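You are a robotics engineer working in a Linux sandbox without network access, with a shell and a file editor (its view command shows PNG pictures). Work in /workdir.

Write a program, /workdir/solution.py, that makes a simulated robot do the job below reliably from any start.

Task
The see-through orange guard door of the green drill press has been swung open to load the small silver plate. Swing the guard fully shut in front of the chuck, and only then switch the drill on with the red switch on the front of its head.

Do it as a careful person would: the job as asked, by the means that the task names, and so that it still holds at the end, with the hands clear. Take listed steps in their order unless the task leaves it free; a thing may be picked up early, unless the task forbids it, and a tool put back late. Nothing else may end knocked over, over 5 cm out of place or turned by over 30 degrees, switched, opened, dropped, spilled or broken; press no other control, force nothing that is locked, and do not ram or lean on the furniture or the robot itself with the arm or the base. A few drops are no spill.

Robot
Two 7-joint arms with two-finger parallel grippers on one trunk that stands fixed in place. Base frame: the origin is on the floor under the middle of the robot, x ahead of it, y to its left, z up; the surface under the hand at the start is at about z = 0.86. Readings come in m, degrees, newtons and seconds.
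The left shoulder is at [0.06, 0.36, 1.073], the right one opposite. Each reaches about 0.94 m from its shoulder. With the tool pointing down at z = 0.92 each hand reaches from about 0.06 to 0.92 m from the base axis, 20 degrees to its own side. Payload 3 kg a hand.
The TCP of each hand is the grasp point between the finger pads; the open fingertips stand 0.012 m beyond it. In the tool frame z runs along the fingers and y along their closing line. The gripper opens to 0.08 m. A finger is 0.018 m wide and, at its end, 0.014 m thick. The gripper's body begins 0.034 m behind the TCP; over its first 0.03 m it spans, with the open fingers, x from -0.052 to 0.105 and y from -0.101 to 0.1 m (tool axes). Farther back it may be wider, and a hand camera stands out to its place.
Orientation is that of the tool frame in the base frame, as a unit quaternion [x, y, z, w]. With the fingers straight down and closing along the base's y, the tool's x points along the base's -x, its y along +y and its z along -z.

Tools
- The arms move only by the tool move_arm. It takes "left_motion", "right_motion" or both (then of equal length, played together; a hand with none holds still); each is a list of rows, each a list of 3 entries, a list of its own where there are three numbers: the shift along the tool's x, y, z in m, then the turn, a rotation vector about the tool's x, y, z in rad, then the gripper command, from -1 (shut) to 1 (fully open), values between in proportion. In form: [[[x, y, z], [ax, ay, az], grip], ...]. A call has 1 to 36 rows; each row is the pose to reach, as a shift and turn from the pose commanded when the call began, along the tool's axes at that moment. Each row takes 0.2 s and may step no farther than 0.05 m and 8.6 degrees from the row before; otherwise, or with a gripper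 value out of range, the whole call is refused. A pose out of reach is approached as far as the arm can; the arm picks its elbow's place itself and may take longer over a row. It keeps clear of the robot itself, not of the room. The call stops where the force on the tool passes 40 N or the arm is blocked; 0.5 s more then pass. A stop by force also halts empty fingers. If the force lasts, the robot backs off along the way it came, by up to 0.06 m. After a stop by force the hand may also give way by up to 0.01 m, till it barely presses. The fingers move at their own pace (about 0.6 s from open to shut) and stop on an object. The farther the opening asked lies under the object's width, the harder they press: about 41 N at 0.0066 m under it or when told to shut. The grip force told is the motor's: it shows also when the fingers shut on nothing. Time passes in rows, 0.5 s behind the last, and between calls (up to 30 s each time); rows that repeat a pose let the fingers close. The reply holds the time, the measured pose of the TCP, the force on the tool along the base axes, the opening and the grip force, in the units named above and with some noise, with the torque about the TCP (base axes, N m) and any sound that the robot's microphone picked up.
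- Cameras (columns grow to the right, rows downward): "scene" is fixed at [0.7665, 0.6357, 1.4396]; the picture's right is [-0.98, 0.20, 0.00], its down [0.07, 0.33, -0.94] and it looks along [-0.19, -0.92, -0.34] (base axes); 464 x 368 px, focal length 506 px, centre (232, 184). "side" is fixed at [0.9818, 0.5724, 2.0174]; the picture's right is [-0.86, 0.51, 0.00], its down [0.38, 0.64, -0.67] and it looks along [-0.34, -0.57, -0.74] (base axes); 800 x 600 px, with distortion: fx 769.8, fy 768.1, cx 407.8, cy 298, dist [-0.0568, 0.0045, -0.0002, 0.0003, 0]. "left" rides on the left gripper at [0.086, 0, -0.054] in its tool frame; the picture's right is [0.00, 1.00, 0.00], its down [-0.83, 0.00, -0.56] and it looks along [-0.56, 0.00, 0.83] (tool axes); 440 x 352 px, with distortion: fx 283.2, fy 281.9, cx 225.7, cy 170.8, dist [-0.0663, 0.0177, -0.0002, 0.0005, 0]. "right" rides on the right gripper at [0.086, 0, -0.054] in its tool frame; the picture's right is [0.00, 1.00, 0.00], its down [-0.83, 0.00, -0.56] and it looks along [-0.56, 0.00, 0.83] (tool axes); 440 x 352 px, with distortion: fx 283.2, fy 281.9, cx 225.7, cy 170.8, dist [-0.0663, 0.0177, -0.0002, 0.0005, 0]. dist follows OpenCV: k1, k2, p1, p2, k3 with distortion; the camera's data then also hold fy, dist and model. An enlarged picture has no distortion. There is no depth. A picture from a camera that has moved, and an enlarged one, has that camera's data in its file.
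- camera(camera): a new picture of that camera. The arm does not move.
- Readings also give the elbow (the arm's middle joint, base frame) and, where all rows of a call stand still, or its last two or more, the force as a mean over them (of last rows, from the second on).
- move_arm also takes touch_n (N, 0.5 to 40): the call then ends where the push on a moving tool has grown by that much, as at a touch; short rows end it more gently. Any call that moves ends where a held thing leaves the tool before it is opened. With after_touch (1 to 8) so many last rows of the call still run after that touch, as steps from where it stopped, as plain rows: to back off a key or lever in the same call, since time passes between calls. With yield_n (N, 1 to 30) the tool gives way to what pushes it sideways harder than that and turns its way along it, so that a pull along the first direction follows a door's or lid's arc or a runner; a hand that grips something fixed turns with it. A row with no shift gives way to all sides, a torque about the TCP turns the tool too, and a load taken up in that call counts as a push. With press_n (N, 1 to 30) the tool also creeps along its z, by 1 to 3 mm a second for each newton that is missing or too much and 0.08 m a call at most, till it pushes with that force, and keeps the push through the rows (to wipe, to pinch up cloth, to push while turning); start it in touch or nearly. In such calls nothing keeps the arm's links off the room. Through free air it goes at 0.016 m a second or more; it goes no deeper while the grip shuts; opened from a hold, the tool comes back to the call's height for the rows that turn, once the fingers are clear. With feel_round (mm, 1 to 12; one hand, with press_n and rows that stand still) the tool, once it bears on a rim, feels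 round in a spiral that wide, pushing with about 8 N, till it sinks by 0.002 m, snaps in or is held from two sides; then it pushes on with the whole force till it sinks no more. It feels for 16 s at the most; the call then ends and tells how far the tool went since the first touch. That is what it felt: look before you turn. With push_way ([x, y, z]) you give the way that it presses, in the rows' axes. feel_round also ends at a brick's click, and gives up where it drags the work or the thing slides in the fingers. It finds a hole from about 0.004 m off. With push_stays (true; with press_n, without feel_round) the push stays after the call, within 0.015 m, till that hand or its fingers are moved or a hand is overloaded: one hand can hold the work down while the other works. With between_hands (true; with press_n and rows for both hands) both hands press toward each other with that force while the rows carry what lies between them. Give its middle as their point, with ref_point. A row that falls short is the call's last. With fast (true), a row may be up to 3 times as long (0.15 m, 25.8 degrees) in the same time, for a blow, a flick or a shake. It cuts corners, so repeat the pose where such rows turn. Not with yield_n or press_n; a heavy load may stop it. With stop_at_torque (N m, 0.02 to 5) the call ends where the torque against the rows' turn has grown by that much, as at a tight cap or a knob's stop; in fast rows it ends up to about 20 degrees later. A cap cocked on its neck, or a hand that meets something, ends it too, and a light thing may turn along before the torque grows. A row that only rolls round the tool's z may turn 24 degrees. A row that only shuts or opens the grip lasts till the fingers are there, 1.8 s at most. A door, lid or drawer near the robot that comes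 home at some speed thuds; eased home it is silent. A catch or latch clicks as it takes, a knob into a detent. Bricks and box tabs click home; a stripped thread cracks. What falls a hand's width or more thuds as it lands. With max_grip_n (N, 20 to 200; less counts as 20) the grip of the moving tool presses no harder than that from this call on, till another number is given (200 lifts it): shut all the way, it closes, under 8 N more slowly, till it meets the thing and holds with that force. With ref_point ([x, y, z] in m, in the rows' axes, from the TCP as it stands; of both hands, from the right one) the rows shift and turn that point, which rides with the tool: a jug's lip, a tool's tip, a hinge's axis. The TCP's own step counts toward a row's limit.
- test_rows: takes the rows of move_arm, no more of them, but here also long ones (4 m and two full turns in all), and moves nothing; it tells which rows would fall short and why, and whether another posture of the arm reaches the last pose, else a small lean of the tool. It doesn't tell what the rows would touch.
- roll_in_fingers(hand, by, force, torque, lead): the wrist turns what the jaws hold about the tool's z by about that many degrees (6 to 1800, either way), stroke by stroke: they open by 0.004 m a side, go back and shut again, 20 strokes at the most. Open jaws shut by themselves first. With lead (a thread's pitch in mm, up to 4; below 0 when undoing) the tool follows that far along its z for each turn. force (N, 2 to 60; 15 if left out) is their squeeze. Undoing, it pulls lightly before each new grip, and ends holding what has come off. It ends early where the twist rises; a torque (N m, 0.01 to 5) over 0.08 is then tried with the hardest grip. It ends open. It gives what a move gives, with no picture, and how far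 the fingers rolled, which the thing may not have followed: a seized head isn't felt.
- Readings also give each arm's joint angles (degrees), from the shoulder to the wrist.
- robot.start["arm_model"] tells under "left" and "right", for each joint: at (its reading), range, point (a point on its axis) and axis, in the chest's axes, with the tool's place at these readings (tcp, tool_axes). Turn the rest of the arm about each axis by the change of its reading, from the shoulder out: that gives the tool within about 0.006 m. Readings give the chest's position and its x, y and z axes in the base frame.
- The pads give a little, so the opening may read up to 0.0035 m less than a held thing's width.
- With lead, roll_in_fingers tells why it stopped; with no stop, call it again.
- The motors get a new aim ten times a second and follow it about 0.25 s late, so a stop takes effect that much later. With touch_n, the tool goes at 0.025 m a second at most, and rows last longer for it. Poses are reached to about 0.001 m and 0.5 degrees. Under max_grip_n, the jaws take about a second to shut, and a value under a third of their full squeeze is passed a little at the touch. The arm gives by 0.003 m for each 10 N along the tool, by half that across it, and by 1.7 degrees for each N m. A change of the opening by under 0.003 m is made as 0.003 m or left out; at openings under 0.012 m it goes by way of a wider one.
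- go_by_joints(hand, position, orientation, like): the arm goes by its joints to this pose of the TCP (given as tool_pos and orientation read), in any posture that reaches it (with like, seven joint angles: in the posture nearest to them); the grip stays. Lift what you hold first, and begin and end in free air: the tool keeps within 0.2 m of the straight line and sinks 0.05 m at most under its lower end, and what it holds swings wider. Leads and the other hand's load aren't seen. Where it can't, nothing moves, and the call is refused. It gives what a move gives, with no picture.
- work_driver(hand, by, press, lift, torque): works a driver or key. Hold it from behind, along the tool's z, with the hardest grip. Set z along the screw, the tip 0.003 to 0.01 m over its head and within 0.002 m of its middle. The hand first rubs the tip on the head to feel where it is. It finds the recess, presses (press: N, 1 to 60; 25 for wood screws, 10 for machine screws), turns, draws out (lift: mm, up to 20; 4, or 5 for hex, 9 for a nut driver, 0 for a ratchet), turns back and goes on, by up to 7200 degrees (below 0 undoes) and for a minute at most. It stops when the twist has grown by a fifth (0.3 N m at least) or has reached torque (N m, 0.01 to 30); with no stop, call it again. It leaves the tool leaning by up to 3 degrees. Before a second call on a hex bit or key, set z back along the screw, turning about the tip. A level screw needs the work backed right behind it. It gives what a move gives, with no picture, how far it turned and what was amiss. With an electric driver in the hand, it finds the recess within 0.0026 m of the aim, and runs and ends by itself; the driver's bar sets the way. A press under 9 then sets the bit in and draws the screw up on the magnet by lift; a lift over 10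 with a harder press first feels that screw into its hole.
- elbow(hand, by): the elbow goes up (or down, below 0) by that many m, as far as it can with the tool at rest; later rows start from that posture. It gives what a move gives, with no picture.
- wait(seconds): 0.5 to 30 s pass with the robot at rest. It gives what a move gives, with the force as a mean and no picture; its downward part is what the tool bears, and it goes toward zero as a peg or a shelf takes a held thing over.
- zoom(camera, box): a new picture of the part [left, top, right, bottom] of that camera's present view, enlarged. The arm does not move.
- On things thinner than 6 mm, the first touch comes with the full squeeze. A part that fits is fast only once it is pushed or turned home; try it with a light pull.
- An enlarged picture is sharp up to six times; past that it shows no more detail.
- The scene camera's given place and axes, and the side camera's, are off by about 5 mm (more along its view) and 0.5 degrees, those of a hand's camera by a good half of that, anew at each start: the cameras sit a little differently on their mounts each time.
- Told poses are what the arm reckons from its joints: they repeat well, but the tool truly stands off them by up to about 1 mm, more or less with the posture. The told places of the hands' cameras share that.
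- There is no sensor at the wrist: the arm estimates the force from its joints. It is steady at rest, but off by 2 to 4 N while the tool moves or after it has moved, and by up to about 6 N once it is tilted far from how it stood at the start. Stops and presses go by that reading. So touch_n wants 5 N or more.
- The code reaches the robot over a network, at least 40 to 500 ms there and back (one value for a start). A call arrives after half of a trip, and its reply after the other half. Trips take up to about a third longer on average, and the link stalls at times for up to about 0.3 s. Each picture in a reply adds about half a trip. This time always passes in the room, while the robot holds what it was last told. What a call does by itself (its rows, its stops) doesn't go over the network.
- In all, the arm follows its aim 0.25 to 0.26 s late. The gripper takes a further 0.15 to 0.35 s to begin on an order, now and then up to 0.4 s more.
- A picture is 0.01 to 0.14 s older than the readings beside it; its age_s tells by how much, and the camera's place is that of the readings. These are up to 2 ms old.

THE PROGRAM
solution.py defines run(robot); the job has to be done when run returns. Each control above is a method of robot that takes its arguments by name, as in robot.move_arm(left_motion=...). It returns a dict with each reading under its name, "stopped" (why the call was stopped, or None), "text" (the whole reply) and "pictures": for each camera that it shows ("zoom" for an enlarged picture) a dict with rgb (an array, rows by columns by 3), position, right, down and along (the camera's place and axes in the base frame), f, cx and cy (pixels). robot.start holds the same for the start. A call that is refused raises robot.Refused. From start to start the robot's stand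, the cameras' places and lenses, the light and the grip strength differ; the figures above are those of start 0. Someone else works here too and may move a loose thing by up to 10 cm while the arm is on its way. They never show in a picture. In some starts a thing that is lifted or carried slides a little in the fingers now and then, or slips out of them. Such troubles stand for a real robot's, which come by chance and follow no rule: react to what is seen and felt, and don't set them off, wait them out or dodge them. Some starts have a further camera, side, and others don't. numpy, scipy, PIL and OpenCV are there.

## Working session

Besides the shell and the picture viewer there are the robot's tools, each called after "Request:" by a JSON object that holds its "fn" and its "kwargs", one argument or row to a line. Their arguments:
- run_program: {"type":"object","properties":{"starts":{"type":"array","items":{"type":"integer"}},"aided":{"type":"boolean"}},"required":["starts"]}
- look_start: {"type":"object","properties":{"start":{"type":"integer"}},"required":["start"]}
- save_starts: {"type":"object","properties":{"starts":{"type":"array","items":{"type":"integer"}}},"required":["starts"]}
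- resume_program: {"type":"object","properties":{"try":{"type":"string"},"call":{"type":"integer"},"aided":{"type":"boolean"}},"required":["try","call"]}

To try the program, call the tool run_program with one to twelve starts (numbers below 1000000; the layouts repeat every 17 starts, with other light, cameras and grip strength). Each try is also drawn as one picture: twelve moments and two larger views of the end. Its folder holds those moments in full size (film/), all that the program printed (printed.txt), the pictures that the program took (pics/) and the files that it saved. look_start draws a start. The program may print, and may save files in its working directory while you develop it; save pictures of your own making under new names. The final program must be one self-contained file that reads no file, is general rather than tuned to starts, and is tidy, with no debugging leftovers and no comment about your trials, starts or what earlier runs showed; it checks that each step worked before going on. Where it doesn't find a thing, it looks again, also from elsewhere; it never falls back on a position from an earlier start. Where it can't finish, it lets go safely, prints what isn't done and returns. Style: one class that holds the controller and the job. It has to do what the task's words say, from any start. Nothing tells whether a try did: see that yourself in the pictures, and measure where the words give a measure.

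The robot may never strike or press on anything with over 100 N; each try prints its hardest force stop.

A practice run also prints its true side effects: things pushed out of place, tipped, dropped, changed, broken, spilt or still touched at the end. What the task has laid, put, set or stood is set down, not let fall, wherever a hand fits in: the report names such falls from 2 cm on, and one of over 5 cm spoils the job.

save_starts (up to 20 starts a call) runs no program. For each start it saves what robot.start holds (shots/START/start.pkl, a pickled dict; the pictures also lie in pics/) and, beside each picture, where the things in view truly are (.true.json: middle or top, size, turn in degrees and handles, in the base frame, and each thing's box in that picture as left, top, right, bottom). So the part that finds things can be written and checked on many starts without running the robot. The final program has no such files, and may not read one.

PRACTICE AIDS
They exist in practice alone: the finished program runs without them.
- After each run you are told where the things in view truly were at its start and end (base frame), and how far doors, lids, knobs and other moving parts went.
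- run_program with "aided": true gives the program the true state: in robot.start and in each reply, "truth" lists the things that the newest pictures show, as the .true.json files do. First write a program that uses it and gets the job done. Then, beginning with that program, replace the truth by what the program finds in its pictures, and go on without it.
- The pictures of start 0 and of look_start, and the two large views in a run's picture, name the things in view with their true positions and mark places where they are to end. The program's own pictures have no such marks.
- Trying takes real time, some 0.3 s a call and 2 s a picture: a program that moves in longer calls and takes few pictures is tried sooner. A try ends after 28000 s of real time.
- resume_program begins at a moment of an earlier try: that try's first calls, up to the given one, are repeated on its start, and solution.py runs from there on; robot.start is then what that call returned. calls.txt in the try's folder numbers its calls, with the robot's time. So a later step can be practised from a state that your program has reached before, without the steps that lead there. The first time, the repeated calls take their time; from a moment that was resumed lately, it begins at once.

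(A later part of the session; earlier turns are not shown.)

View /workdir/m_side.png

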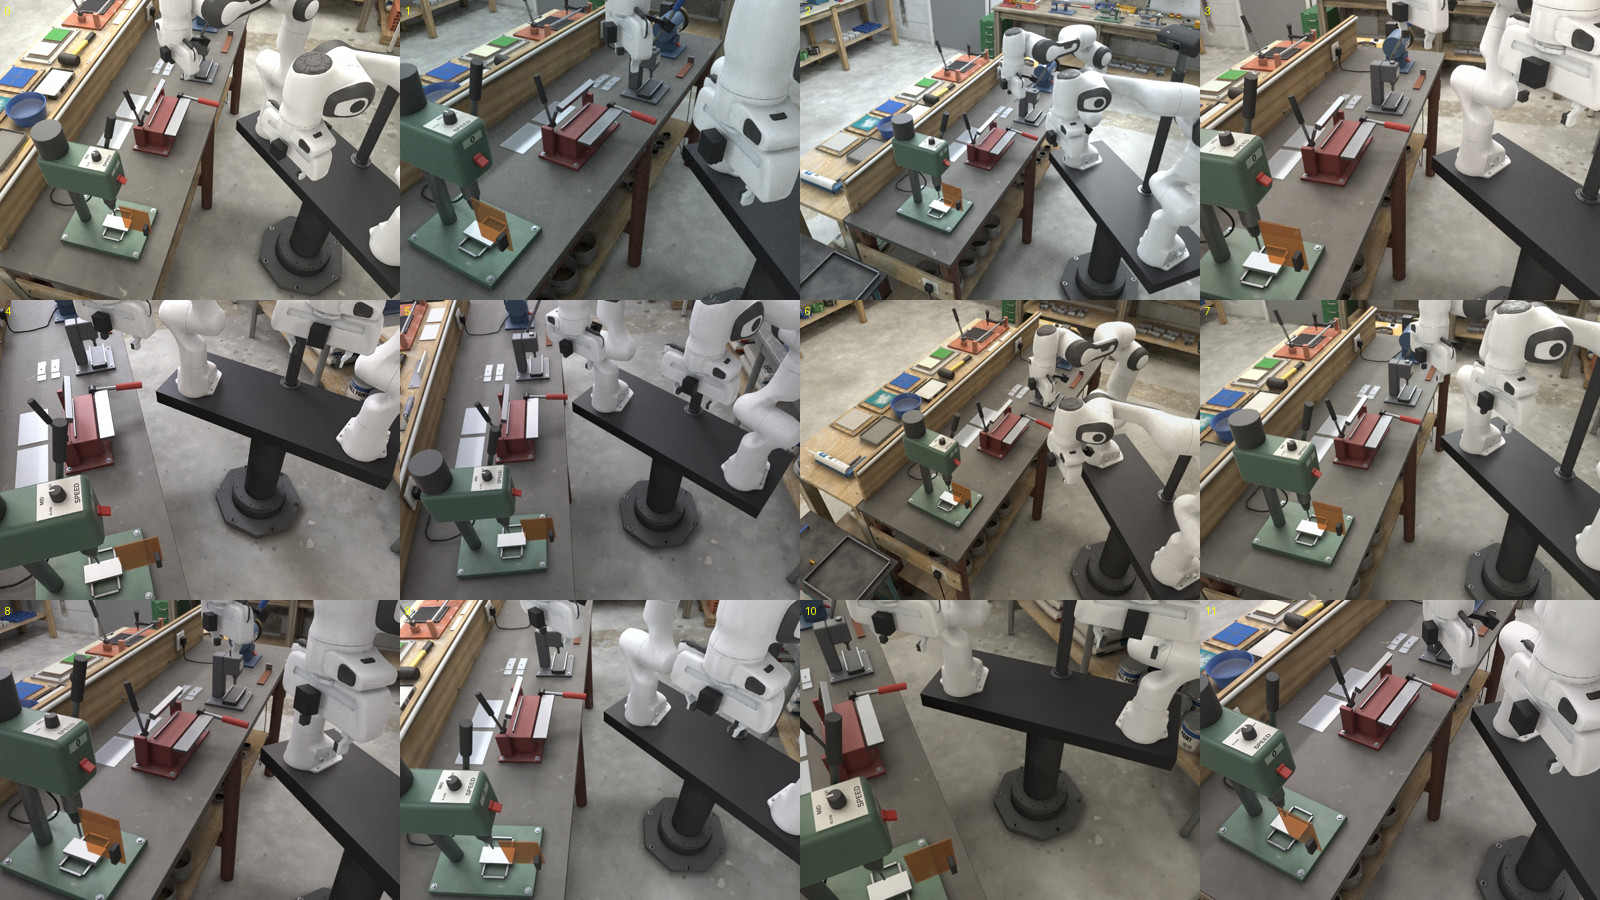

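View /workdir/m_right.png

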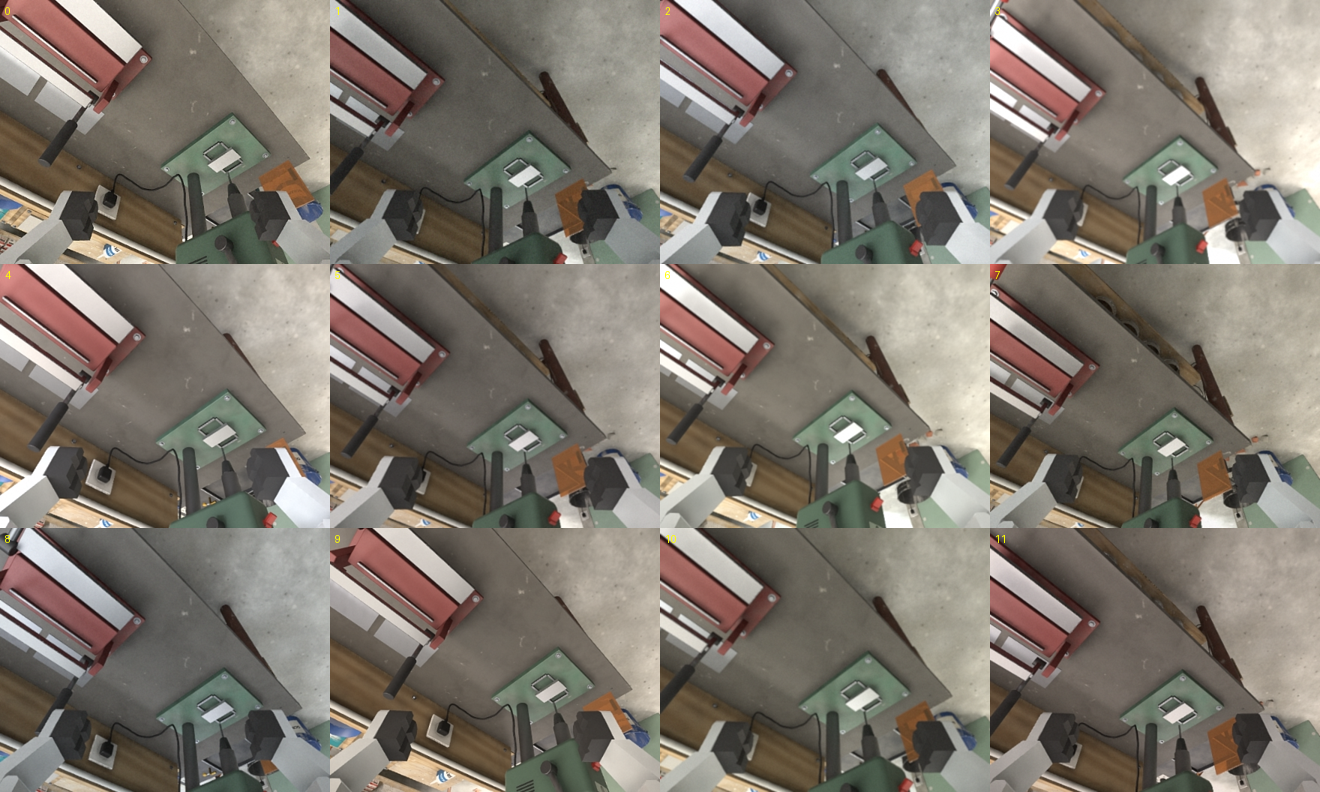

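```bash
cd /workdir; cat > kin.py <<'E'
import numpy as np, pickle
from scipy.spatial.transform import Rotation as Rot
class Arm:
    def __init__(s,start,hand):
        m=start['arm_model'][hand]
        C=np.array(start['chest axes']).T; c=np.array(start['chest position'])
        s.q0=np.radians(m['at']); s.rng=np.radians(m['range'])
        s.pt=np.array(m['point'])@C.T+c; s.ax=np.array(m['axis'])@C.T; s.ax/=np.linalg.norm(s.ax,axis=1)[:,None]
        s.p0=C@np.array(m['tcp'])+c; s.R0=Rot.from_matrix(C@np.array(m['tool_axes']).T).as_matrix()
    def fk(s,q):
        R=np.eye(3); t=np.zeros(3); P=[];A=[]
        Rs=Rot.from_rotvec(s.ax*(q-s.q0)[:,None]).as_matrix()
        for i in range(7):
            P.append(R@s.pt[i]+t); A.append(R@s.ax[i])
            t=t+R@(s.pt[i]-Rs[i]@s.pt[i]); R=R@Rs[i]
        return R@s.p0+t,R@s.R0,np.array(P),np.array(A)
    def ik(s,p,R,q,n=100,mar=np.radians(3)):
        q=q.copy()
        for _ in range(n):
            pp,RR,P,A=s.fk(q)
            e=np.r_[p-pp,0.3*Rot.from_matrix(R@RR.T).as_rotvec()]
            if np.linalg.norm(e)<2e-4: break
            J=np.vstack([np.cross(A,pp-P).T,0.3*A.T])
            dq=J.T@np.linalg.solve(J@J.T+2e-4*np.eye(6),e)
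            dq*=min(1,0.25/np.abs(dq).max())
            q=np.clip(q+dq,s.rng[:,0]+mar,s.rng[:,1]-mar)
        return q,np.linalg.norm(e)
def ori(yaw,pitch,roll):
    # tool z at yaw, pitch below horizontal; roll 0: camera under the hand
    y,p=np.radians([yaw,pitch])
    z=np.array([np.cos(y)*np.cos(p),np.sin(y)*np.cos(p),-np.sin(p)]); yy=np.array([-np.sin(y),np.cos(y),0]); x=np.cross(yy,z)
    return np.c_[x,yy,z]@Rot.from_euler('z',roll,degrees=True).as_matrix()
E
python - <<'E'
from kin import *
st=pickle.load(open('shots/0/start.pkl','rb'))
np.set_printoptions(precision=0,suppress=True,linewidth=200)
for name,p in [('switch',[0.877,-0.071,1.14]),('open',[0.885,0.035,1.01]),('shut',[0.845,-0.087,1.01])]:
  for hand in ['left','right']:
    a=Arm(st,hand)
    print(name,hand)
    for pitch in [-15,0,15,30,45,60]:
        row=''
        for yaw in range(-60,61,10):
            R=ori(yaw,pitch,0); q=a.q0.copy()
            p0,R0,_,_=a.fk(q); rv=Rot.from_matrix(R@R0.T).as_rotvec()
            for t in np.linspace(0.1,1,10):
                q,e=a.ik(p0+t*(np.array(p)-p0),Rot.from_rotvec(rv*t).as_matrix()@R0,q,n=30)
            row+=f' {yaw:4d}:'+(f'{np.degrees(q[3]):3.0f}/{np.degrees(q[5]):3.0f}' if e<1e-3 else '   --  ')
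        print('  p',pitch,row)
E
```

```text
switch left
  p -15   -60: 43/ 42  -50: 46/ 33  -40:   --    -30:   --    -20:   --    -10:   --      0:   --     10:   --     20:   --     30:   --     40:   --     50:   --     60:   --  
  p 0   -60: 43/ 27  -50: 50/  0  -40: 44/-11  -30: 28/-15  -20:   --    -10:   --      0: 44/ 30   10: 38/ 43   20:   --     30:   --     40:   --     50:   --     60:   --  
  p 15   -60: 42/ 26  -50: 50/ 10  -40: 53/ -1  -30: 51/ -5  -20: 47/ -0  -10: 46/ 12    0: 43/ 27   10: 28/ 43   20:   --     30:   --     40:   --     50:   --     60:   --  
  p 30   -60:   --    -50: 40/ 28  -40: 46/ 19  -30: 48/ 16  -20: 46/ 19  -10: 42/ 27    0: 26/ 40   10:   --     20:   --     30:   --     40:   --     50:   --     60:   --  
  p 45   -60:   --    -50:   --    -40:   --    -30:   --    -20:   --    -10:   --      0:   --     10:   --     20:   --     30:   --     40:   --     50:   --     60:   --  
  p 60   -60:   --    -50:   --    -40:   --    -30:   --    -20:   --    -10:   --      0:   --     10:   --     20:   --     30:   --     40:   --     50:   --     60:   --  
switch right
  p -15   -60:   --    -50:   --    -40: 50/ 80  -30:   --    -20:   --    -10:   --      0:   --     10:   --     20:   --     30:   --     40: 77/ 47   50: 74/ 53   60: 70/ 61
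  p 0   -60:   --    -50:   --    -40: 48/ 73  -30: 62/ 63  -20:   --    -10:   --      0:   --     10: 74/ 33   20:   --     30: 78/-28   40: 70/ 24   50: 71/ 35   60: 68/ 46
  p 15   -60:   --    -50:   --    -40: 42/ 69  -30: 59/ 56  -20: 66/ 43  -10: 70/ 29    0: 69/ 12   10: 70/-15   20: 79/-18   30: 79/-14   40: 71/  2   50: 70/ 22   60: 66/ 38
  p 30   -60:   --    -50:   --    -40:   --    -30: 51/ 57  -20: 62/ 43  -10: 68/ 30    0: 72/ 18   10: 75/  8   20: 78/  3   30: 77/  6   40: 73/ 14   50: 69/ 26   60: 62/ 39
  p 45   -60:   --    -50:   --    -40:   --    -30:   --    -20: 48/ 54  -10: 57/ 44    0: 63/ 35   10: 66/ 30   20: 67/ 28   30: 67/ 29   40: 63/ 34   50: 58/ 42   60: 48/ 52
  p 60   -60:   --    -50:   --    -40:   --    -30:   --    -20:   --    -10:   --      0:   --     10: 36/ 61   20: 38/ 59   30: 35/ 61   40:   --     50:   --     60:   --  
open left
  p -15   -60: 61/ 63  -50: 66/ 57  -40:   --    -30:   --    -20:   --    -10:   --      0:   --     10:   --     20:   --     30:   --     40:   --     50:   --     60:   --  
  p 0   -60: 61/ 45  -50: 64/ 34  -40:   --    -30:   --    -20:   --    -10:   --      0:   --     10:   --     20:   --     30:   --     40:   --     50:   --     60:   --  
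  p 15   -60: 61/ 31  -50: 64/ 11  -40: 72/-12  -30: 69/-22  -20: 67/-25  -10: 62/-21    0:   --     10: 63/ 29   20: 59/ 42   30: 48/ 55   40:   --     50:   --     60:   --  
  p 30   -60: 60/ 30  -50: 66/ 15  -40: 70/  3  -30: 72/ -4  -20: 71/ -5  -10: 68/  0    0: 65/ 12   10: 62/ 26   20: 56/ 39   30: 43/ 54   40:   --     50:   --     60:   --  
  p 45   -60: 50/ 41  -50: 58/ 30  -40: 63/ 23  -30: 65/ 18  -20: 65/ 17  -10: 64/ 21    0: 61/ 27   10: 55/ 36   20: 46/ 47   30:   --     40:   --     50:   --     60:   --  
  p 60   -60:   --    -50:   --    -40: 39/ 50  -30: 44/ 47  -20: 45/ 46  -10: 42/ 48    0: 35/ 53   10:   --     20:   --     30:   --     40:   --     50:   --     60:   --  
open right
  p -15   -60:   --    -50:   --    -40:   --    -30:   --    -20:   --    -10:   --      0:   --     10:   --     20:   --     30:   --     40: 57/ 47   50: 54/ 49   60: 47/ 54
  p 0   -60:   --    -50:   --    -40:   --    -30:   --    -20: 35/ 56  -10:   --      0:   --     10:   --     20: 43/-22   30: 29/-20   40:   --     50: 50/ 26   60: 49/ 37
  p 15   -60:   --    -50:   --    -40:   --    -30:   --    -20: 33/ 50  -10: 47/ 36    0: 50/ 21   10: 46/  1   20: 54/-16   30: 55/-17   40: 58/-10   50: 54/  6   60: 49/ 25
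  p 30   -60:   --    -50:   --    -40:   --    -30:   --    -20:   --    -10: 43/ 36    0: 50/ 23   10: 54/ 10   20: 57/  3   30: 58/  1   40: 58/  5   50: 54/ 15   60: 46/ 29
  p 45   -60:   --    -50:   --    -40:   --    -30:   --    -20:   --    -10:   --      0: 35/ 40   10: 45/ 31   20: 48/ 26   30: 49/ 25   40: 46/ 28   50: 39/ 36   60:   --  
  p 60   -60:   --    -50:   --    -40:   --    -30:   --    -20:   --    -10:   --      0:   --     10:   --     20:   --     30:   --     40:   --     50:   --     60:   --  
shut left
  p -15   -60: 57/ 53  -50:   --    -40:   --    -30:   --    -20:   --    -10:   --      0:   --     10:   --     20: 26/ 71   30:   --     40:   --     50:   --     60:   --  
  p 0   -60: 56/ 31  -50:   --    -40: 37/-23  -30:   --    -20:   --    -10:   --      0:   --     10:   --     20: 38/ 60   30:   --     40:   --     50:   --     60:   --  
  p 15   -60: 58/ 13  -50: 64/ -6  -40: 62/-16  -30: 58/-21  -20: 51/-16  -10:   --      0: 55/ 27   10: 51/ 41   20: 37/ 54   30:   --     40:   --     50:   --     60:   --  
  p 30   -60: 57/ 20  -50: 62/  7  -40: 64/  0  -30: 63/ -1  -20: 61/  3  -10: 58/ 14    0: 54/ 26   10: 47/ 40   20:   --     30:   --     40:   --     50:   --     60:   --  
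  p 45   -60: 45/ 37  -50: 52/ 28  -40: 56/ 23  -30: 56/ 22  -20: 55/ 24  -10: 51/ 30    0: 44/ 39   10:   --     20:   --     30:   --     40:   --     50:   --     60:   --  
  p 60   -60:   --    -50:   --    -40:   --    -30:   --    -20:   --    -10:   --      0:   --     10:   --     20:   --     30:   --     40:   --     50:   --     60:   --  
shut right
  p -15   -60:   --    -50:   --    -40:   --    -30:   --    -20:   --    -10:   --      0:   --     10:   --     20:   --     30:   --     40: 89/ 64   50: 86/ 68   60: 81/ 73
  p 0   -60:   --    -50: 51/ 86  -40:   --    -30:   --    -20:   --    -10:   --      0:   --     10:   --     20:   --     30:   --     40: 86/ 42   50: 85/ 48   60: 81/ 56
  p 15   -60:   --    -50: 52/ 79  -40: 67/ 67  -30:   --    -20:   --    -10:   --      0:   --     10:   --     20:   --     30: 90/-29   40: 79/ 16   50: 81/ 28   60: 80/ 40
  p 30   -60:   --    -50: 51/ 73  -40: 65/ 60  -30: 73/ 48  -20: 79/ 35  -10: 81/ 22    0: 81/  5   10: 87/-12   20: 91/-15   30: 91/-12   40: 85/ -1   50: 82/ 16   60: 79/ 31
  p 45   -60:   --    -50: 45/ 72  -40: 60/ 59  -30: 69/ 48  -20: 75/ 37  -10: 80/ 27    0: 83/ 17   10: 86/ 11   20: 87/  8   30: 86/ 10   40: 84/ 15   50: 81/ 24   60: 76/ 34
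  p 60   -60:   --    -50:   --    -40: 50/ 66  -30: 59/ 56  -20: 65/ 49  -10: 70/ 42    0: 73/ 37   10: 75/ 34   20: 76/ 32   30: 75/ 33   40: 73/ 36   50: 70/ 41   60: 65/ 47
```

```bash
cd /workdir; cat > lib.py <<'E'
import numpy as np, pickle
from scipy.spatial.transform import Rotation as Rot
def ori(yaw,pitch,roll=0):
    y,p=np.radians([yaw,pitch])
    z=np.array([np.cos(y)*np.cos(p),np.sin(y)*np.cos(p),-np.sin(p)]); yy=np.array([-np.sin(y),np.cos(y),0]); x=np.cross(yy,z)
    return np.c_[x,yy,z]@Rot.from_euler('z',roll,degrees=True).as_matrix()
class B:
    def __init__(s,robot):
        s.r=robot; s.last=robot.start; s.n=0
    def pose(s,h):
        return np.array(s.last[h+'_tool_pos']),Rot.from_quat(s.last[h+'_orientation']).as_matrix()
    def go(s,h,way,grip,step=0.04,turn=7,**kw):
        p0,R0=s.pose(h); p,R=p0,R0; rows=[]
        for p1,R1 in way:
            p1=np.array(p1,float)
            rv=Rot.from_matrix(R.T@R1).as_rotvec()
            n=int(max(1,np.ceil(np.linalg.norm(p1-p)/step),np.ceil(np.degrees(np.linalg.norm(rv))/turn)))
            for t in np.arange(1,n+1)/n:
                rows.append([(R0.T@(p+t*(p1-p)-p0)).tolist(),Rot.from_matrix(R0.T@R@Rot.from_rotvec(rv*t).as_matrix()).as_rotvec().tolist(),grip])
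            p,R=p1,R1
        s.last=s.r.move_arm(**{h+'_motion':rows},**kw)
        l=s.last
        print(h,len(rows),'t',l['time_s'],'stop',l['stopped'],'err',np.round(s.pose(h)[0]-p,4),'F',l[h+'_contact_force'],'q',l[h+'_joint angles'],'pics',list(l.get('pictures',{})))
        return l
    def keep(s,rep,name):
        pickle.dump(rep,open(name+'.pkl','wb'))
    def truth(s,name,rep=None):
        for t in (rep or s.last).get('truth',[]):
            if t['name']==name: return t
E
cat lib.py > solution.py; cat >> solution.py <<'E'
def run(robot):
    b=B(robot)
    print(type(robot.start['truth']), [t['name'] for t in robot.start['truth']])
    g=b.truth('drill chuck guard'); w=b.truth('bench drill switch')
    n=np.array([-1,1,0])/2**.5; u=np.array([1,1,0])/2**.5; z=np.array([0,0,1.])
    S=np.array(w['pivot'])
    for cam in ['scene','side']:
        for t in robot.start['truth']: pass
    def view(h,name,campos,look):
        d=look-campos; d/=np.linalg.norm(d)
        yaw=np.degrees(np.arctan2(d[1],d[0])); pitch=-np.degrees(np.arcsin(d[2]))+34.2
        R=ori(yaw,pitch); p=campos-R@np.array([0.086,0,-0.054])
        l=b.go(h,[(p,R)],1)
        print(l['text'])
        b.keep(robot.camera(camera=h),name)
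        b.keep(robot.zoom(camera=h,box=[110,60,330,236]),name+'z')
    view('left','a',S+0.36*n+0.05*u+0.05*z,S-0.12*z)
    view('left','b',S+0.25*n+0.12*u-0.08*z,S-0.10*z)
    view('right','c',S+0.22*n-0.25*u-0.0*z,S-0.10*z)
    view('right','d',S+0.12*n-0.20*u-0.03*z,S-0.07*z)
E
```

```text
(no output)
```

Request:
{"fn": "run_program", "kwargs": {
  "starts": [0],
  "aided": true
}}

```text
start 0: the program ran to its end; ended at 8 s after 12 calls; force stops 0; side effects: none; picture: runs/002_start0/film.png
truly, at the start (base frame, m): drill chuck guard middle [0.847, -0.04, 1.027], turned to 90.0 degrees (shut 0.0, open 100.0); bench drill switch middle [0.846, -0.11, 1.154], turned to -0.0 degrees (shut 0.0, open 60.0); bench drill lever middle [0.833, -0.188, 1.273], turned to -0.0 degrees (shut 0.0, open 80.0); folder clamp middle [0.583, -0.518, 1.042], turned to 0.0 degrees (shut 0.0, open 70.0); bench drill speed dial middle [0.89, -0.154, 1.241], turned to 60.0 degrees (shut 0.0, open 120.0); sheet folder lever middle [0.445, -0.472, 0.943], turned to -0.0 degrees (shut 0.0, open 90.0); drill quill middle [0.89, -0.154, 1.075], slid to -0.0 (shut -0.002, open 0.068)
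truly, at the end (base frame, m): drill chuck guard middle [0.847, -0.04, 1.027], turned to 90.0 degrees (shut 0.0, open 100.0); bench drill switch middle [0.846, -0.11, 1.154], turned to -0.0 degrees (shut 0.0, open 60.0); bench drill lever middle [0.833, -0.188, 1.273], turned to -0.0 degrees (shut 0.0, open 80.0); drill quill middle [0.89, -0.154, 1.075], slid to -0.0 (shut -0.002, open 0.068); bench drill speed dial middle [0.89, -0.154, 1.241], turned to 60.0 degrees (shut 0.0, open 120.0); drill chuck middle [0.89, -0.154, 1.009], turned to 0.0 degrees (shut 0.0, open 360.0); alloy plate middle [0.89, -0.154, 0.893], turned -45.0 degrees; bench drill cord middle [0.988, -0.35, 0.932]; folder clamp middle [0.583, -0.518, 1.042], turned to 0.0 degrees (shut 0.0, open 70.0)
truly, parts that move: drill chuck guard turns from 0 (shut) to 100 (open) degrees: 90 at the start, 90 to 90 on the way, 90 at the end; bench drill switch turns from 0 (shut) to 60 (open) degrees: -0 at the start, -0 to -0 on the way, -0 at the end; bench drill lever turns from 0 (shut) to 80 (open) degrees: -0 at the start, -0 to -0 on the way, -0 at the end; folder clamp turns from 0 (shut) to 70 (open) degrees: 0 at the start, 0 to 0 on the way, 0 at the end; bench drill speed dial turns from 0 (shut) to 120 (open) degrees: 60 at the start, 60 to 60 on the way, 60 at the end; sheet folder lever turns from 0 (shut) to 90 (open) degrees: -0 at the start, -0 to -0 on the way, -0 at the end; drill quill slides from -2 (shut) to 68 (open) mm: -0 at the start, -0 to -0 on the way, -0 at the end; drill chuck turns from 0 (shut) to 360 (open) degrees: 0 at the start, 0 to 0 on the way, 0 at the end
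0.0799
left_finger_force: 0.0
left_joint angles: [5.9, 31.8, 14.7, 80.8, 48.5, 45.4, -82.8]
left_elbow: [0.291, 0.3151, 1.2991]
right_tool_pos: [0.5459, -0.3137, 1.3032]
right_orientation: [-0.001, 1.0, 0.0, 0.0]
right_contact_force: [0.9, 0.7, 0.0]
right_wrist_torque: [0.04, 0.06, 0.03]
right_opening: 0.0799
right_finger_force: 0.0
right_joint angles: [3.4, -10.5, 1.8, 96.2, 0.3, 94.4, 5.1]
right_elbow: [0.0831, -0.3561, 1.399]
left joints allow a turn about the tool's z of: [170.0, -200.0]
chest position: [0.0002, 0.0002, 1.0729]
chest axes: [[1.0, 0.0, -0.0002], [0.0, 1.0, -0.0001], [0.0002, 0.0001, 1.0]]
right 6 t 6.7 stop None err [-0.0004 -0.0002 -0.0003] F [1.1, -0.7, 0.8] q [4.3, -8.7, 17.9, 126.5, -21.7, 26.2, 35.9] pics []
time_s: 6.7
left_tool_pos: [0.7936, 0.0531, 1.1139]
left_orientation: [0.521, 0.734, -0.253, 0.355]
left_contact_force: [0.5, 2.3, -0.8]
left_wrist_torque: [-0.08, 0.2, -0.42]
left_opening: 0.0799
left_finger_force: 0.2
left_joint angles: [5.9, 31.9, 14.7, 80.8, 48.6, 45.3, -82.8]
left_elbow: [0.291, 0.3151, 1.2991]
right_tool_pos: [0.6219, -0.133, 1.172]
right_orientation: [-0.029, 0.942, 0.01, 0.334]
right_contact_force: [1.1, -0.7, 0.8]
right_wrist_torque: [-0.17, -0.01, 0.09]
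right_opening: 0.0799
right_finger_force: 0.1
right_joint angles: [4.3, -8.7, 17.9, 126.5, -21.7, 26.2, 35.9]
right_elbow: [0.0879, -0.3319, 1.3972]
right joints allow a turn about the tool's z of: [140.0, -250.0]
chest position: [0.0001, 0.0001, 1.0729]
chest axes: [[1.0, 0.0001, -0.0001], [-0.0001, 1.0, 0.0], [0.0001, 0.0, 1.0]]
right 3 t 8.2 stop None err [ 0.0002 -0.0007  0.0003] F [2.4, -0.3, 1.8] q [1.3, 7.1, 15.6, 116.0, -15.1, 11.6, 15.3] pics []
time_s: 8.2
left_tool_pos: [0.7934, 0.0531, 1.1142]
left_orientation: [0.521, 0.734, -0.253, 0.355]
left_contact_force: [2.4, 1.3, -1.5]
left_wrist_torque: [-0.15, 0.29, -0.52]
left_opening: 0.0799
left_finger_force: 0.1
left_joint angles: [5.9, 31.9, 14.7, 80.8, 48.6, 45.3, -82.9]
left_elbow: [0.291, 0.3151, 1.2991]
right_tool_pos: [0.7235, -0.1514, 1.1548]
right_orientation: [-0.113, 0.914, 0.05, 0.387]
right_contact_force: [2.4, -0.3, 1.8]
right_wrist_torque: [-0.14, 0.04, 0.18]
right_opening: 0.0799
right_finger_force: 0.0
right_joint angles: [1.3, 7.1, 15.6, 116.0, -15.1, 11.6, 15.3]
right_elbow: [0.1779, -0.3348, 1.3771]
right joints allow a turn about the tool's z of: [110.0, -260.0]
chest position: [-0.0002, 0.0001, 1.0729]
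chest axes: [[1.0, 0.0, 0.0002], [0.0, 1.0, 0.0], [-0.0002, 0.0, 1.0]]
```

```bash
cd /workdir; ls -R runs/002_start0; cat runs/002_start0/calls.txt; grep -E "^(left|right) [0-9]" runs/002_start0/printed.txt; python - <<'E'
import pickle,glob
from PIL import Image
im=Image.new('RGB',(440*4,352*2))
for i,k in enumerate('abcd'):
    for j,s in enumerate(['','z']):
        f=glob.glob(f'runs/002_start0/**/{k}{s}.pkl',recursive=True)[0]
        d=pickle.load(open(f,'rb')); 
        for c,p in d['pictures'].items():
            print(k,s,c,{a:(b.shape if a=='rgb' else b) for a,b in p.items()} if i==0 else '')
            im.paste(Image.fromarray(p['rgb'][::-1,::-1]).resize((440,352)),(i*440,j*352))
im.save('m.png')
E
```

```text
runs/002_start0:
a.pkl
az.pkl
b.pkl
bz.pkl
c.pkl
calls.txt
cz.pkl
d.pkl
dz.pkl
film
film.png
pics
printed.txt
solution.py

runs/002_start0/film:
00_0s.png
01_0s.png
02_0s.png
03_7s.png
04_7s.png
05_7s.png
06_7s.png
07_7s.png
08_7s.png
09_8s.png
10_8s.png
11_8s.png

runs/002_start0/pics:
000_left.json
000_left.png
000_right.json
000_right.png
000_scene.json
000_scene.png
000_side.json
000_side.png
002_left.json
002_left.png
003_zoom.json
003_zoom.png
005_left.json
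005_left.png
006_zoom.json
006_zoom.png
009_right.json
009_right.png
010_zoom.json
010_zoom.png
012_right.json
012_right.png
013_zoom.json
013_zoom.png
1 2.5 s move_arm
2 2.6 s camera
3 2.9 s zoom
4 4.5 s move_arm
5 4.5 s camera
6 4.7 s zoom
7 6.7 s move_arm
8 6.8 s camera
9 6.9 s zoom
10 8.2 s move_arm
11 8.2 s camera
12 8.4 s zoom
left 9 t 2.5 stop None err [ 0.0001  0.0005 -0.0002] F [0.6, 1.4, -1.2] q [15.7, 8.7, 4.4, 96.5, 20.2, 50.1, -42.5] pics []
left 4 t 4.5 stop None err [-0.0004 -0.0005  0.0002] F [1.1, 1.8, -2.1] q [5.9, 31.8, 14.7, 80.8, 48.5, 45.4, -82.8] pics []
right 6 t 6.7 stop None err [-0.0004 -0.0002 -0.0003] F [1.1, -0.7, 0.8] q [4.3, -8.7, 17.9, 126.5, -21.7, 26.2, 35.9] pics []
right 3 t 8.2 stop None err [ 0.0002 -0.0007  0.0003] F [2.4, -0.3, 1.8] q [1.3, 7.1, 15.6, 116.0, -15.1, 11.6, 15.3] pics []
a  left {'position': array([0.6342, 0.1734, 1.2097]), 'right': array([0.7963, 0.605 , 0.0015]), 'down': array([ 0.2545, -0.3373,  0.9063]), 'along': array([ 0.5488, -0.7213, -0.4225]), 'f': 283.2, 'cx': 225.7, 'cy': 170.8, 'fy': 281.9, 'dist': array([-0.0663,  0.0177, -0.0002,  0.0005,  0.    ]), 'model': 'radial', 'age_s': 0.052, 'rgb': (352, 440, 3)}
a z zoom {'position': array([0.6345, 0.1731, 1.2106]), 'right': array([0.7958, 0.6055, 0.0018]), 'down': array([ 0.2538, -0.3364,  0.9069]), 'along': array([ 0.5497, -0.7213, -0.4214]), 'f': 551.6, 'cx': 231.6, 'cy': 221.1, 'age_s': 0.032, 'rgb': (351, 440, 3)}
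b  left 
b z zoom 
c  right 
c z zoom 
d  right 
d z zoom 
```

View /workdir/m.png

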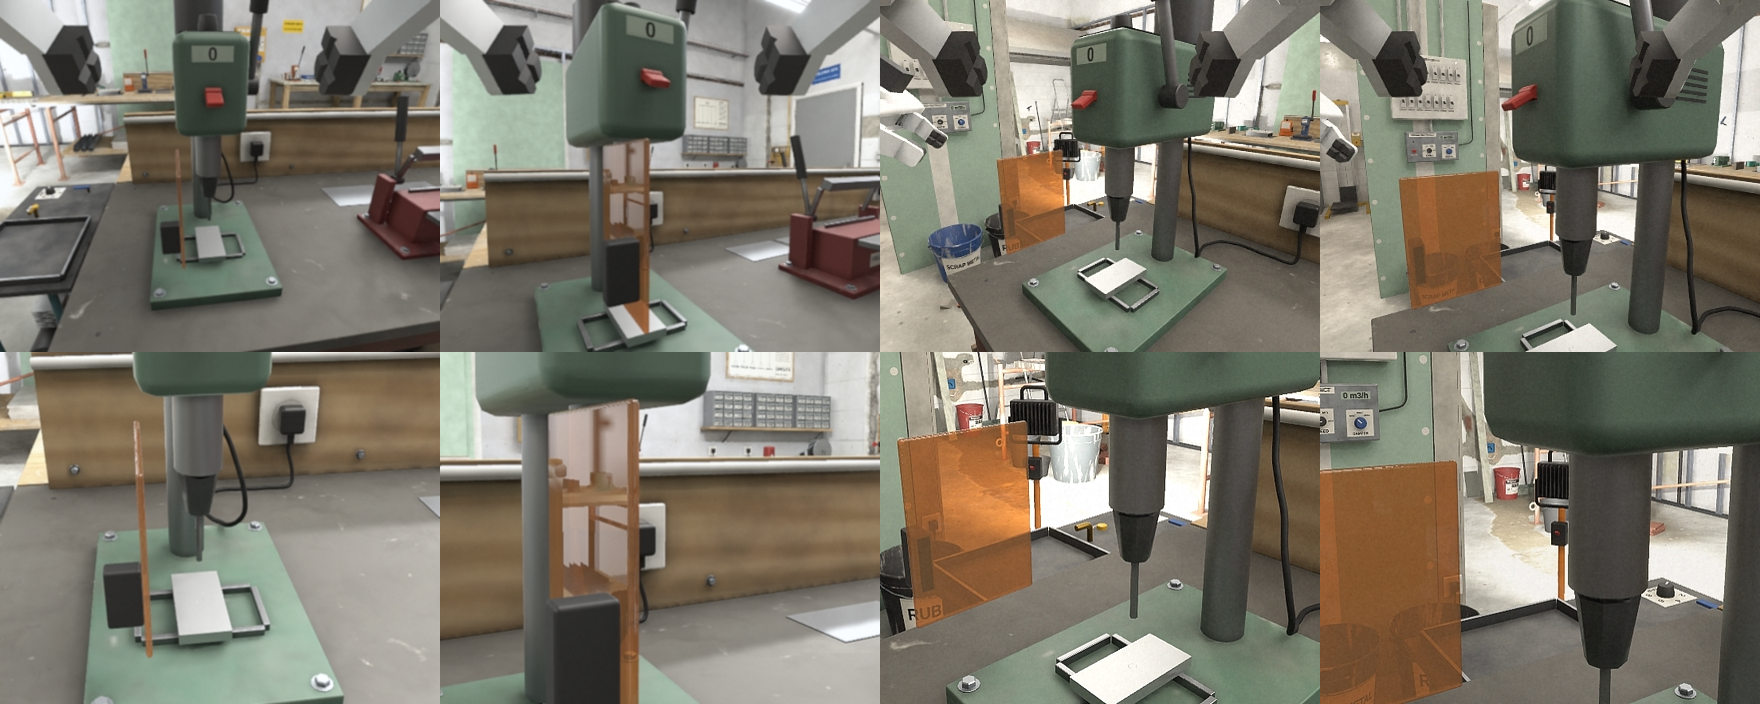

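```bash
cd /workdir; cat > viz.py <<'E'
import numpy as np, cv2, pickle
def proj(p,X):
    X=np.atleast_2d(X)-p['position']; zc=X@p['along']; x=X@p['right']/zc; y=X@p['down']/zc
    if 'dist' in p:
        k1,k2,p1,p2,k3=p['dist']; r=x*x+y*y; g=1+k1*r+k2*r*r+k3*r**3
        x,y=x*g+2*p1*x*y+p2*(r+2*x*x),y*g+p1*(r+2*y*y)+2*p2*x*y
    return np.c_[p['cx']+p['f']*x,p['cy']+p.get('fy',p['f'])*y]
def box(lo,hi):
    c=np.array([[a,b,d] for a in (lo[0],hi[0]) for b in (lo[1],hi[1]) for d in (lo[2],hi[2])])
    return [(c[i],c[j]) for i in range(8) for j in range(i) if bin(i^j).count('1')==1]
def draw(p,segs,k=2,flip=True):
    im=cv2.resize(p['rgb'],None,fx=k,fy=k,interpolation=cv2.INTER_CUBIC)
    for a,b in segs:
        q=proj(p,np.linspace(a,b,8))*k-0.5
        cv2.polylines(im,[np.round(q*16).astype(np.int32)],False,(0,255,255),1,cv2.LINE_AA,4)
    return im[::-1,::-1] if flip else im
E
python - <<'E'
from viz import *
from PIL import Image
Q=np.array([0.89,-0.154,0]); n=np.array([-1,1,0])/2**.5; u=np.array([1,1,0])/2**.5; z=np.array([0,0,1.])
W=lambda a:Q+a[0]*n+a[1]*u+a[2]*z
segs=box((0.057,0.0465,0.97),(0.157,0.0495,1.085))+box((0.131,0.05,0.99),(0.147,0.072,1.03))+box((-0.15,-0.045,1.11),(0.05,0.045,1.23))+box((-0.17,-0.1,0.86),(0.1,0.1,0.88))
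segs=[(W(a),W(b)) for a,b in segs]
ims=[]
for k in 'abcd':
    p=list(pickle.load(open(f'runs/002_start0/{k}.pkl','rb'))['pictures'].values())[0]
    ims.append(draw(p,segs))
Image.fromarray(np.vstack([np.hstack(ims[:2]),np.hstack(ims[2:])])).save('m.png')
E
```

```text
(no output)
```

View /workdir/m.png

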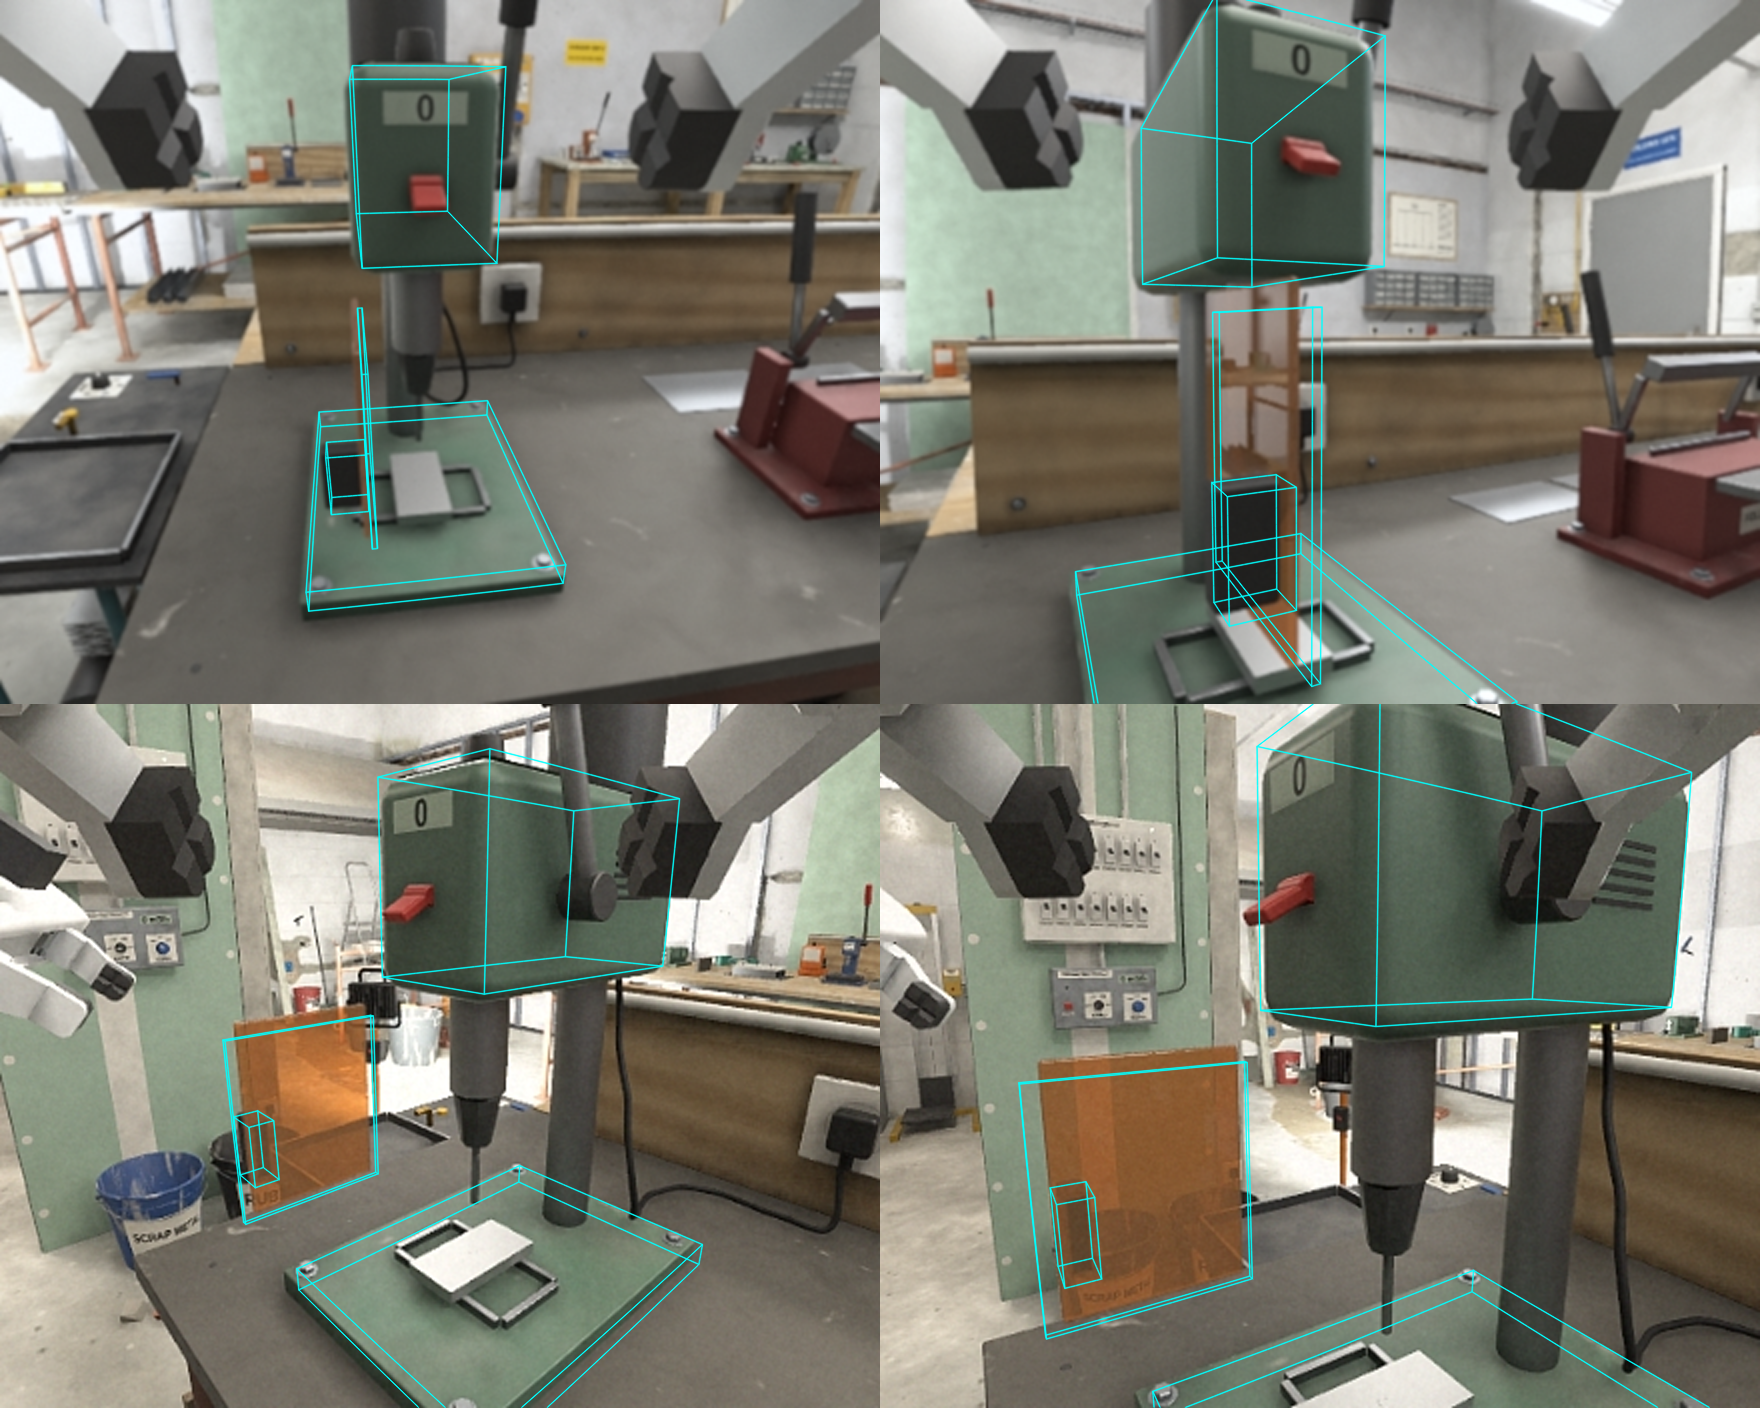

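```bash
cd /workdir; cat lib.py > solution.py; cat >> solution.py <<'E'
def run(robot):
    b=B(robot)
    g=b.truth('drill chuck guard'); w=b.truth('bench drill switch')
    n=np.array([-1,1,0])/2**.5; u=np.array([1,1,0])/2**.5; z=np.array([0,0,1.])
    S=np.array(w['pivot']); H=np.array(g['pivot']); H[2]=1.01
    def view(h,campos,look,grip=1):
        d=look-campos; d/=np.linalg.norm(d)
        yaw=np.degrees(np.arctan2(d[1],d[0])); pitch=-np.degrees(np.arcsin(d[2]))+34.2
        R=ori(yaw,pitch); p=campos-R@np.array([0.086,0,-0.054])
        return b.go(h,[(p,R)],grip)
    def extra(l):
        print('    ',[x for x in l['text'].split('\n') if not x.startswith(('left_','right_','chest','time_s','left joints','right joints'))], [k for k in l if not k.startswith(('left','right','chest'))])
    view('right',S+0.22*n-0.25*u,S-0.10*z)
    robot.wait(seconds=0.5)
    b.keep(robot.camera(camera='right'),'c0')
    R=ori(-50,30)
    corner=np.array([-0.009,-0.014,0.012])
    def at(th,gap=0):
        t=np.radians(th); e=-u*np.cos(t)+n*np.sin(t); m=n*np.cos(t)+u*np.sin(t)
        r=0.082+0.010*np.clip(1-th/30,0,1)
        return H+r*e+(0.028+gap)*m-R@corner
    p0,R0=b.pose('left')
    tr=robot.test_rows(left_motion=[[(R0.T@(at(90)-p0)).tolist(),Rot.from_matrix(R0.T@R).as_rotvec().tolist(),-1]])
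    print({k:v for k,v in tr.items() if k!='truth'})
    tr=robot.test_rows(left_motion=[[(R0.T@(at(90)-p0)).tolist(),Rot.from_matrix(R0.T@R).as_rotvec().tolist(),-1],[(R0.T@(at(90)-0.3*n-p0)).tolist(),Rot.from_matrix(R0.T@R).as_rotvec().tolist(),-1]])
    print({k:v for k,v in tr.items() if k!='truth'})
    b.go('left',[(at(90,0.025)+0.10*n+0.05*z,R),(at(90,0.025),R)],-1)
    b.keep(robot.camera(camera='left'),'l0')
    for th in [85,75,60,45,30,20,10,5,2]:
        l=b.go('left',[(at(th),R)],-1,step=0.005); extra(l)
        c=robot.camera(camera='right'); print('   aim',th,'now',b.truth('drill chuck guard',c)['now'])
        if th in(45,2): b.keep(c,f'c{th}'); b.keep(robot.camera(camera='left'),f'l{th}')
    l=b.go('left',[(at(0,-0.012),R)],-1,step=0.002,touch_n=15); extra(l)
    c=robot.camera(camera='right'); print('   now',b.truth('drill chuck guard',c)['now'],'gap',(b.pose('left')[0]-at(0))@n)
    b.go('left',[(at(0,0.08),R),(at(0,0.2)+0.15*z,R)],-1)
    c=robot.camera(camera='right'); print('   now',b.truth('drill chuck guard',c)['now']); b.keep(c,'c_shut')
    view('left',S+0.12*n+0.22*u-0.0*z,S-0.03*z)
    robot.wait(seconds=0.5)
    b.keep(robot.camera(camera='left'),'ls0')
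    b.keep(robot.zoom(camera='left',box=[175,165,275,245]),'ls0z')
    R=ori(-25,15)
    edge=np.array([-0.009,0,0.012])
    tip=lambda a,h:S+a*n+h*z-R@edge
    b.go('right',[(tip(0.08,-0.03),R),(tip(0.012,-0.03),R)],-1)
    b.keep(robot.camera(camera='right'),'r0')
    for h in [-0.022,-0.018,-0.014,-0.01,-0.006,-0.002,0.002]:
        l=b.go('right',[(tip(0.012,h),R)],-1,step=0.002,touch_n=25); extra(l)
        c=robot.camera(camera='left'); print('   h',h,'now',b.truth('bench drill switch',c)['now'])
        if h==-0.014: b.keep(robot.zoom(camera='left',box=[175,165,275,245]),'ls1z')
    b.go('right',[(tip(0.012,-0.005),R),(tip(0.1,-0.005),R)],-1); extra(b.last)
    b.keep(robot.camera(camera='right'),'r1')
    b.keep(robot.zoom(camera='left',box=[175,165,275,245]),'ls2z')
    extra(robot.wait(seconds=2))
    view('right',S+0.22*n-0.25*u,S-0.10*z)
    b.keep(robot.camera(camera='right'),'c_end')
E
```

```text
(no output)
```

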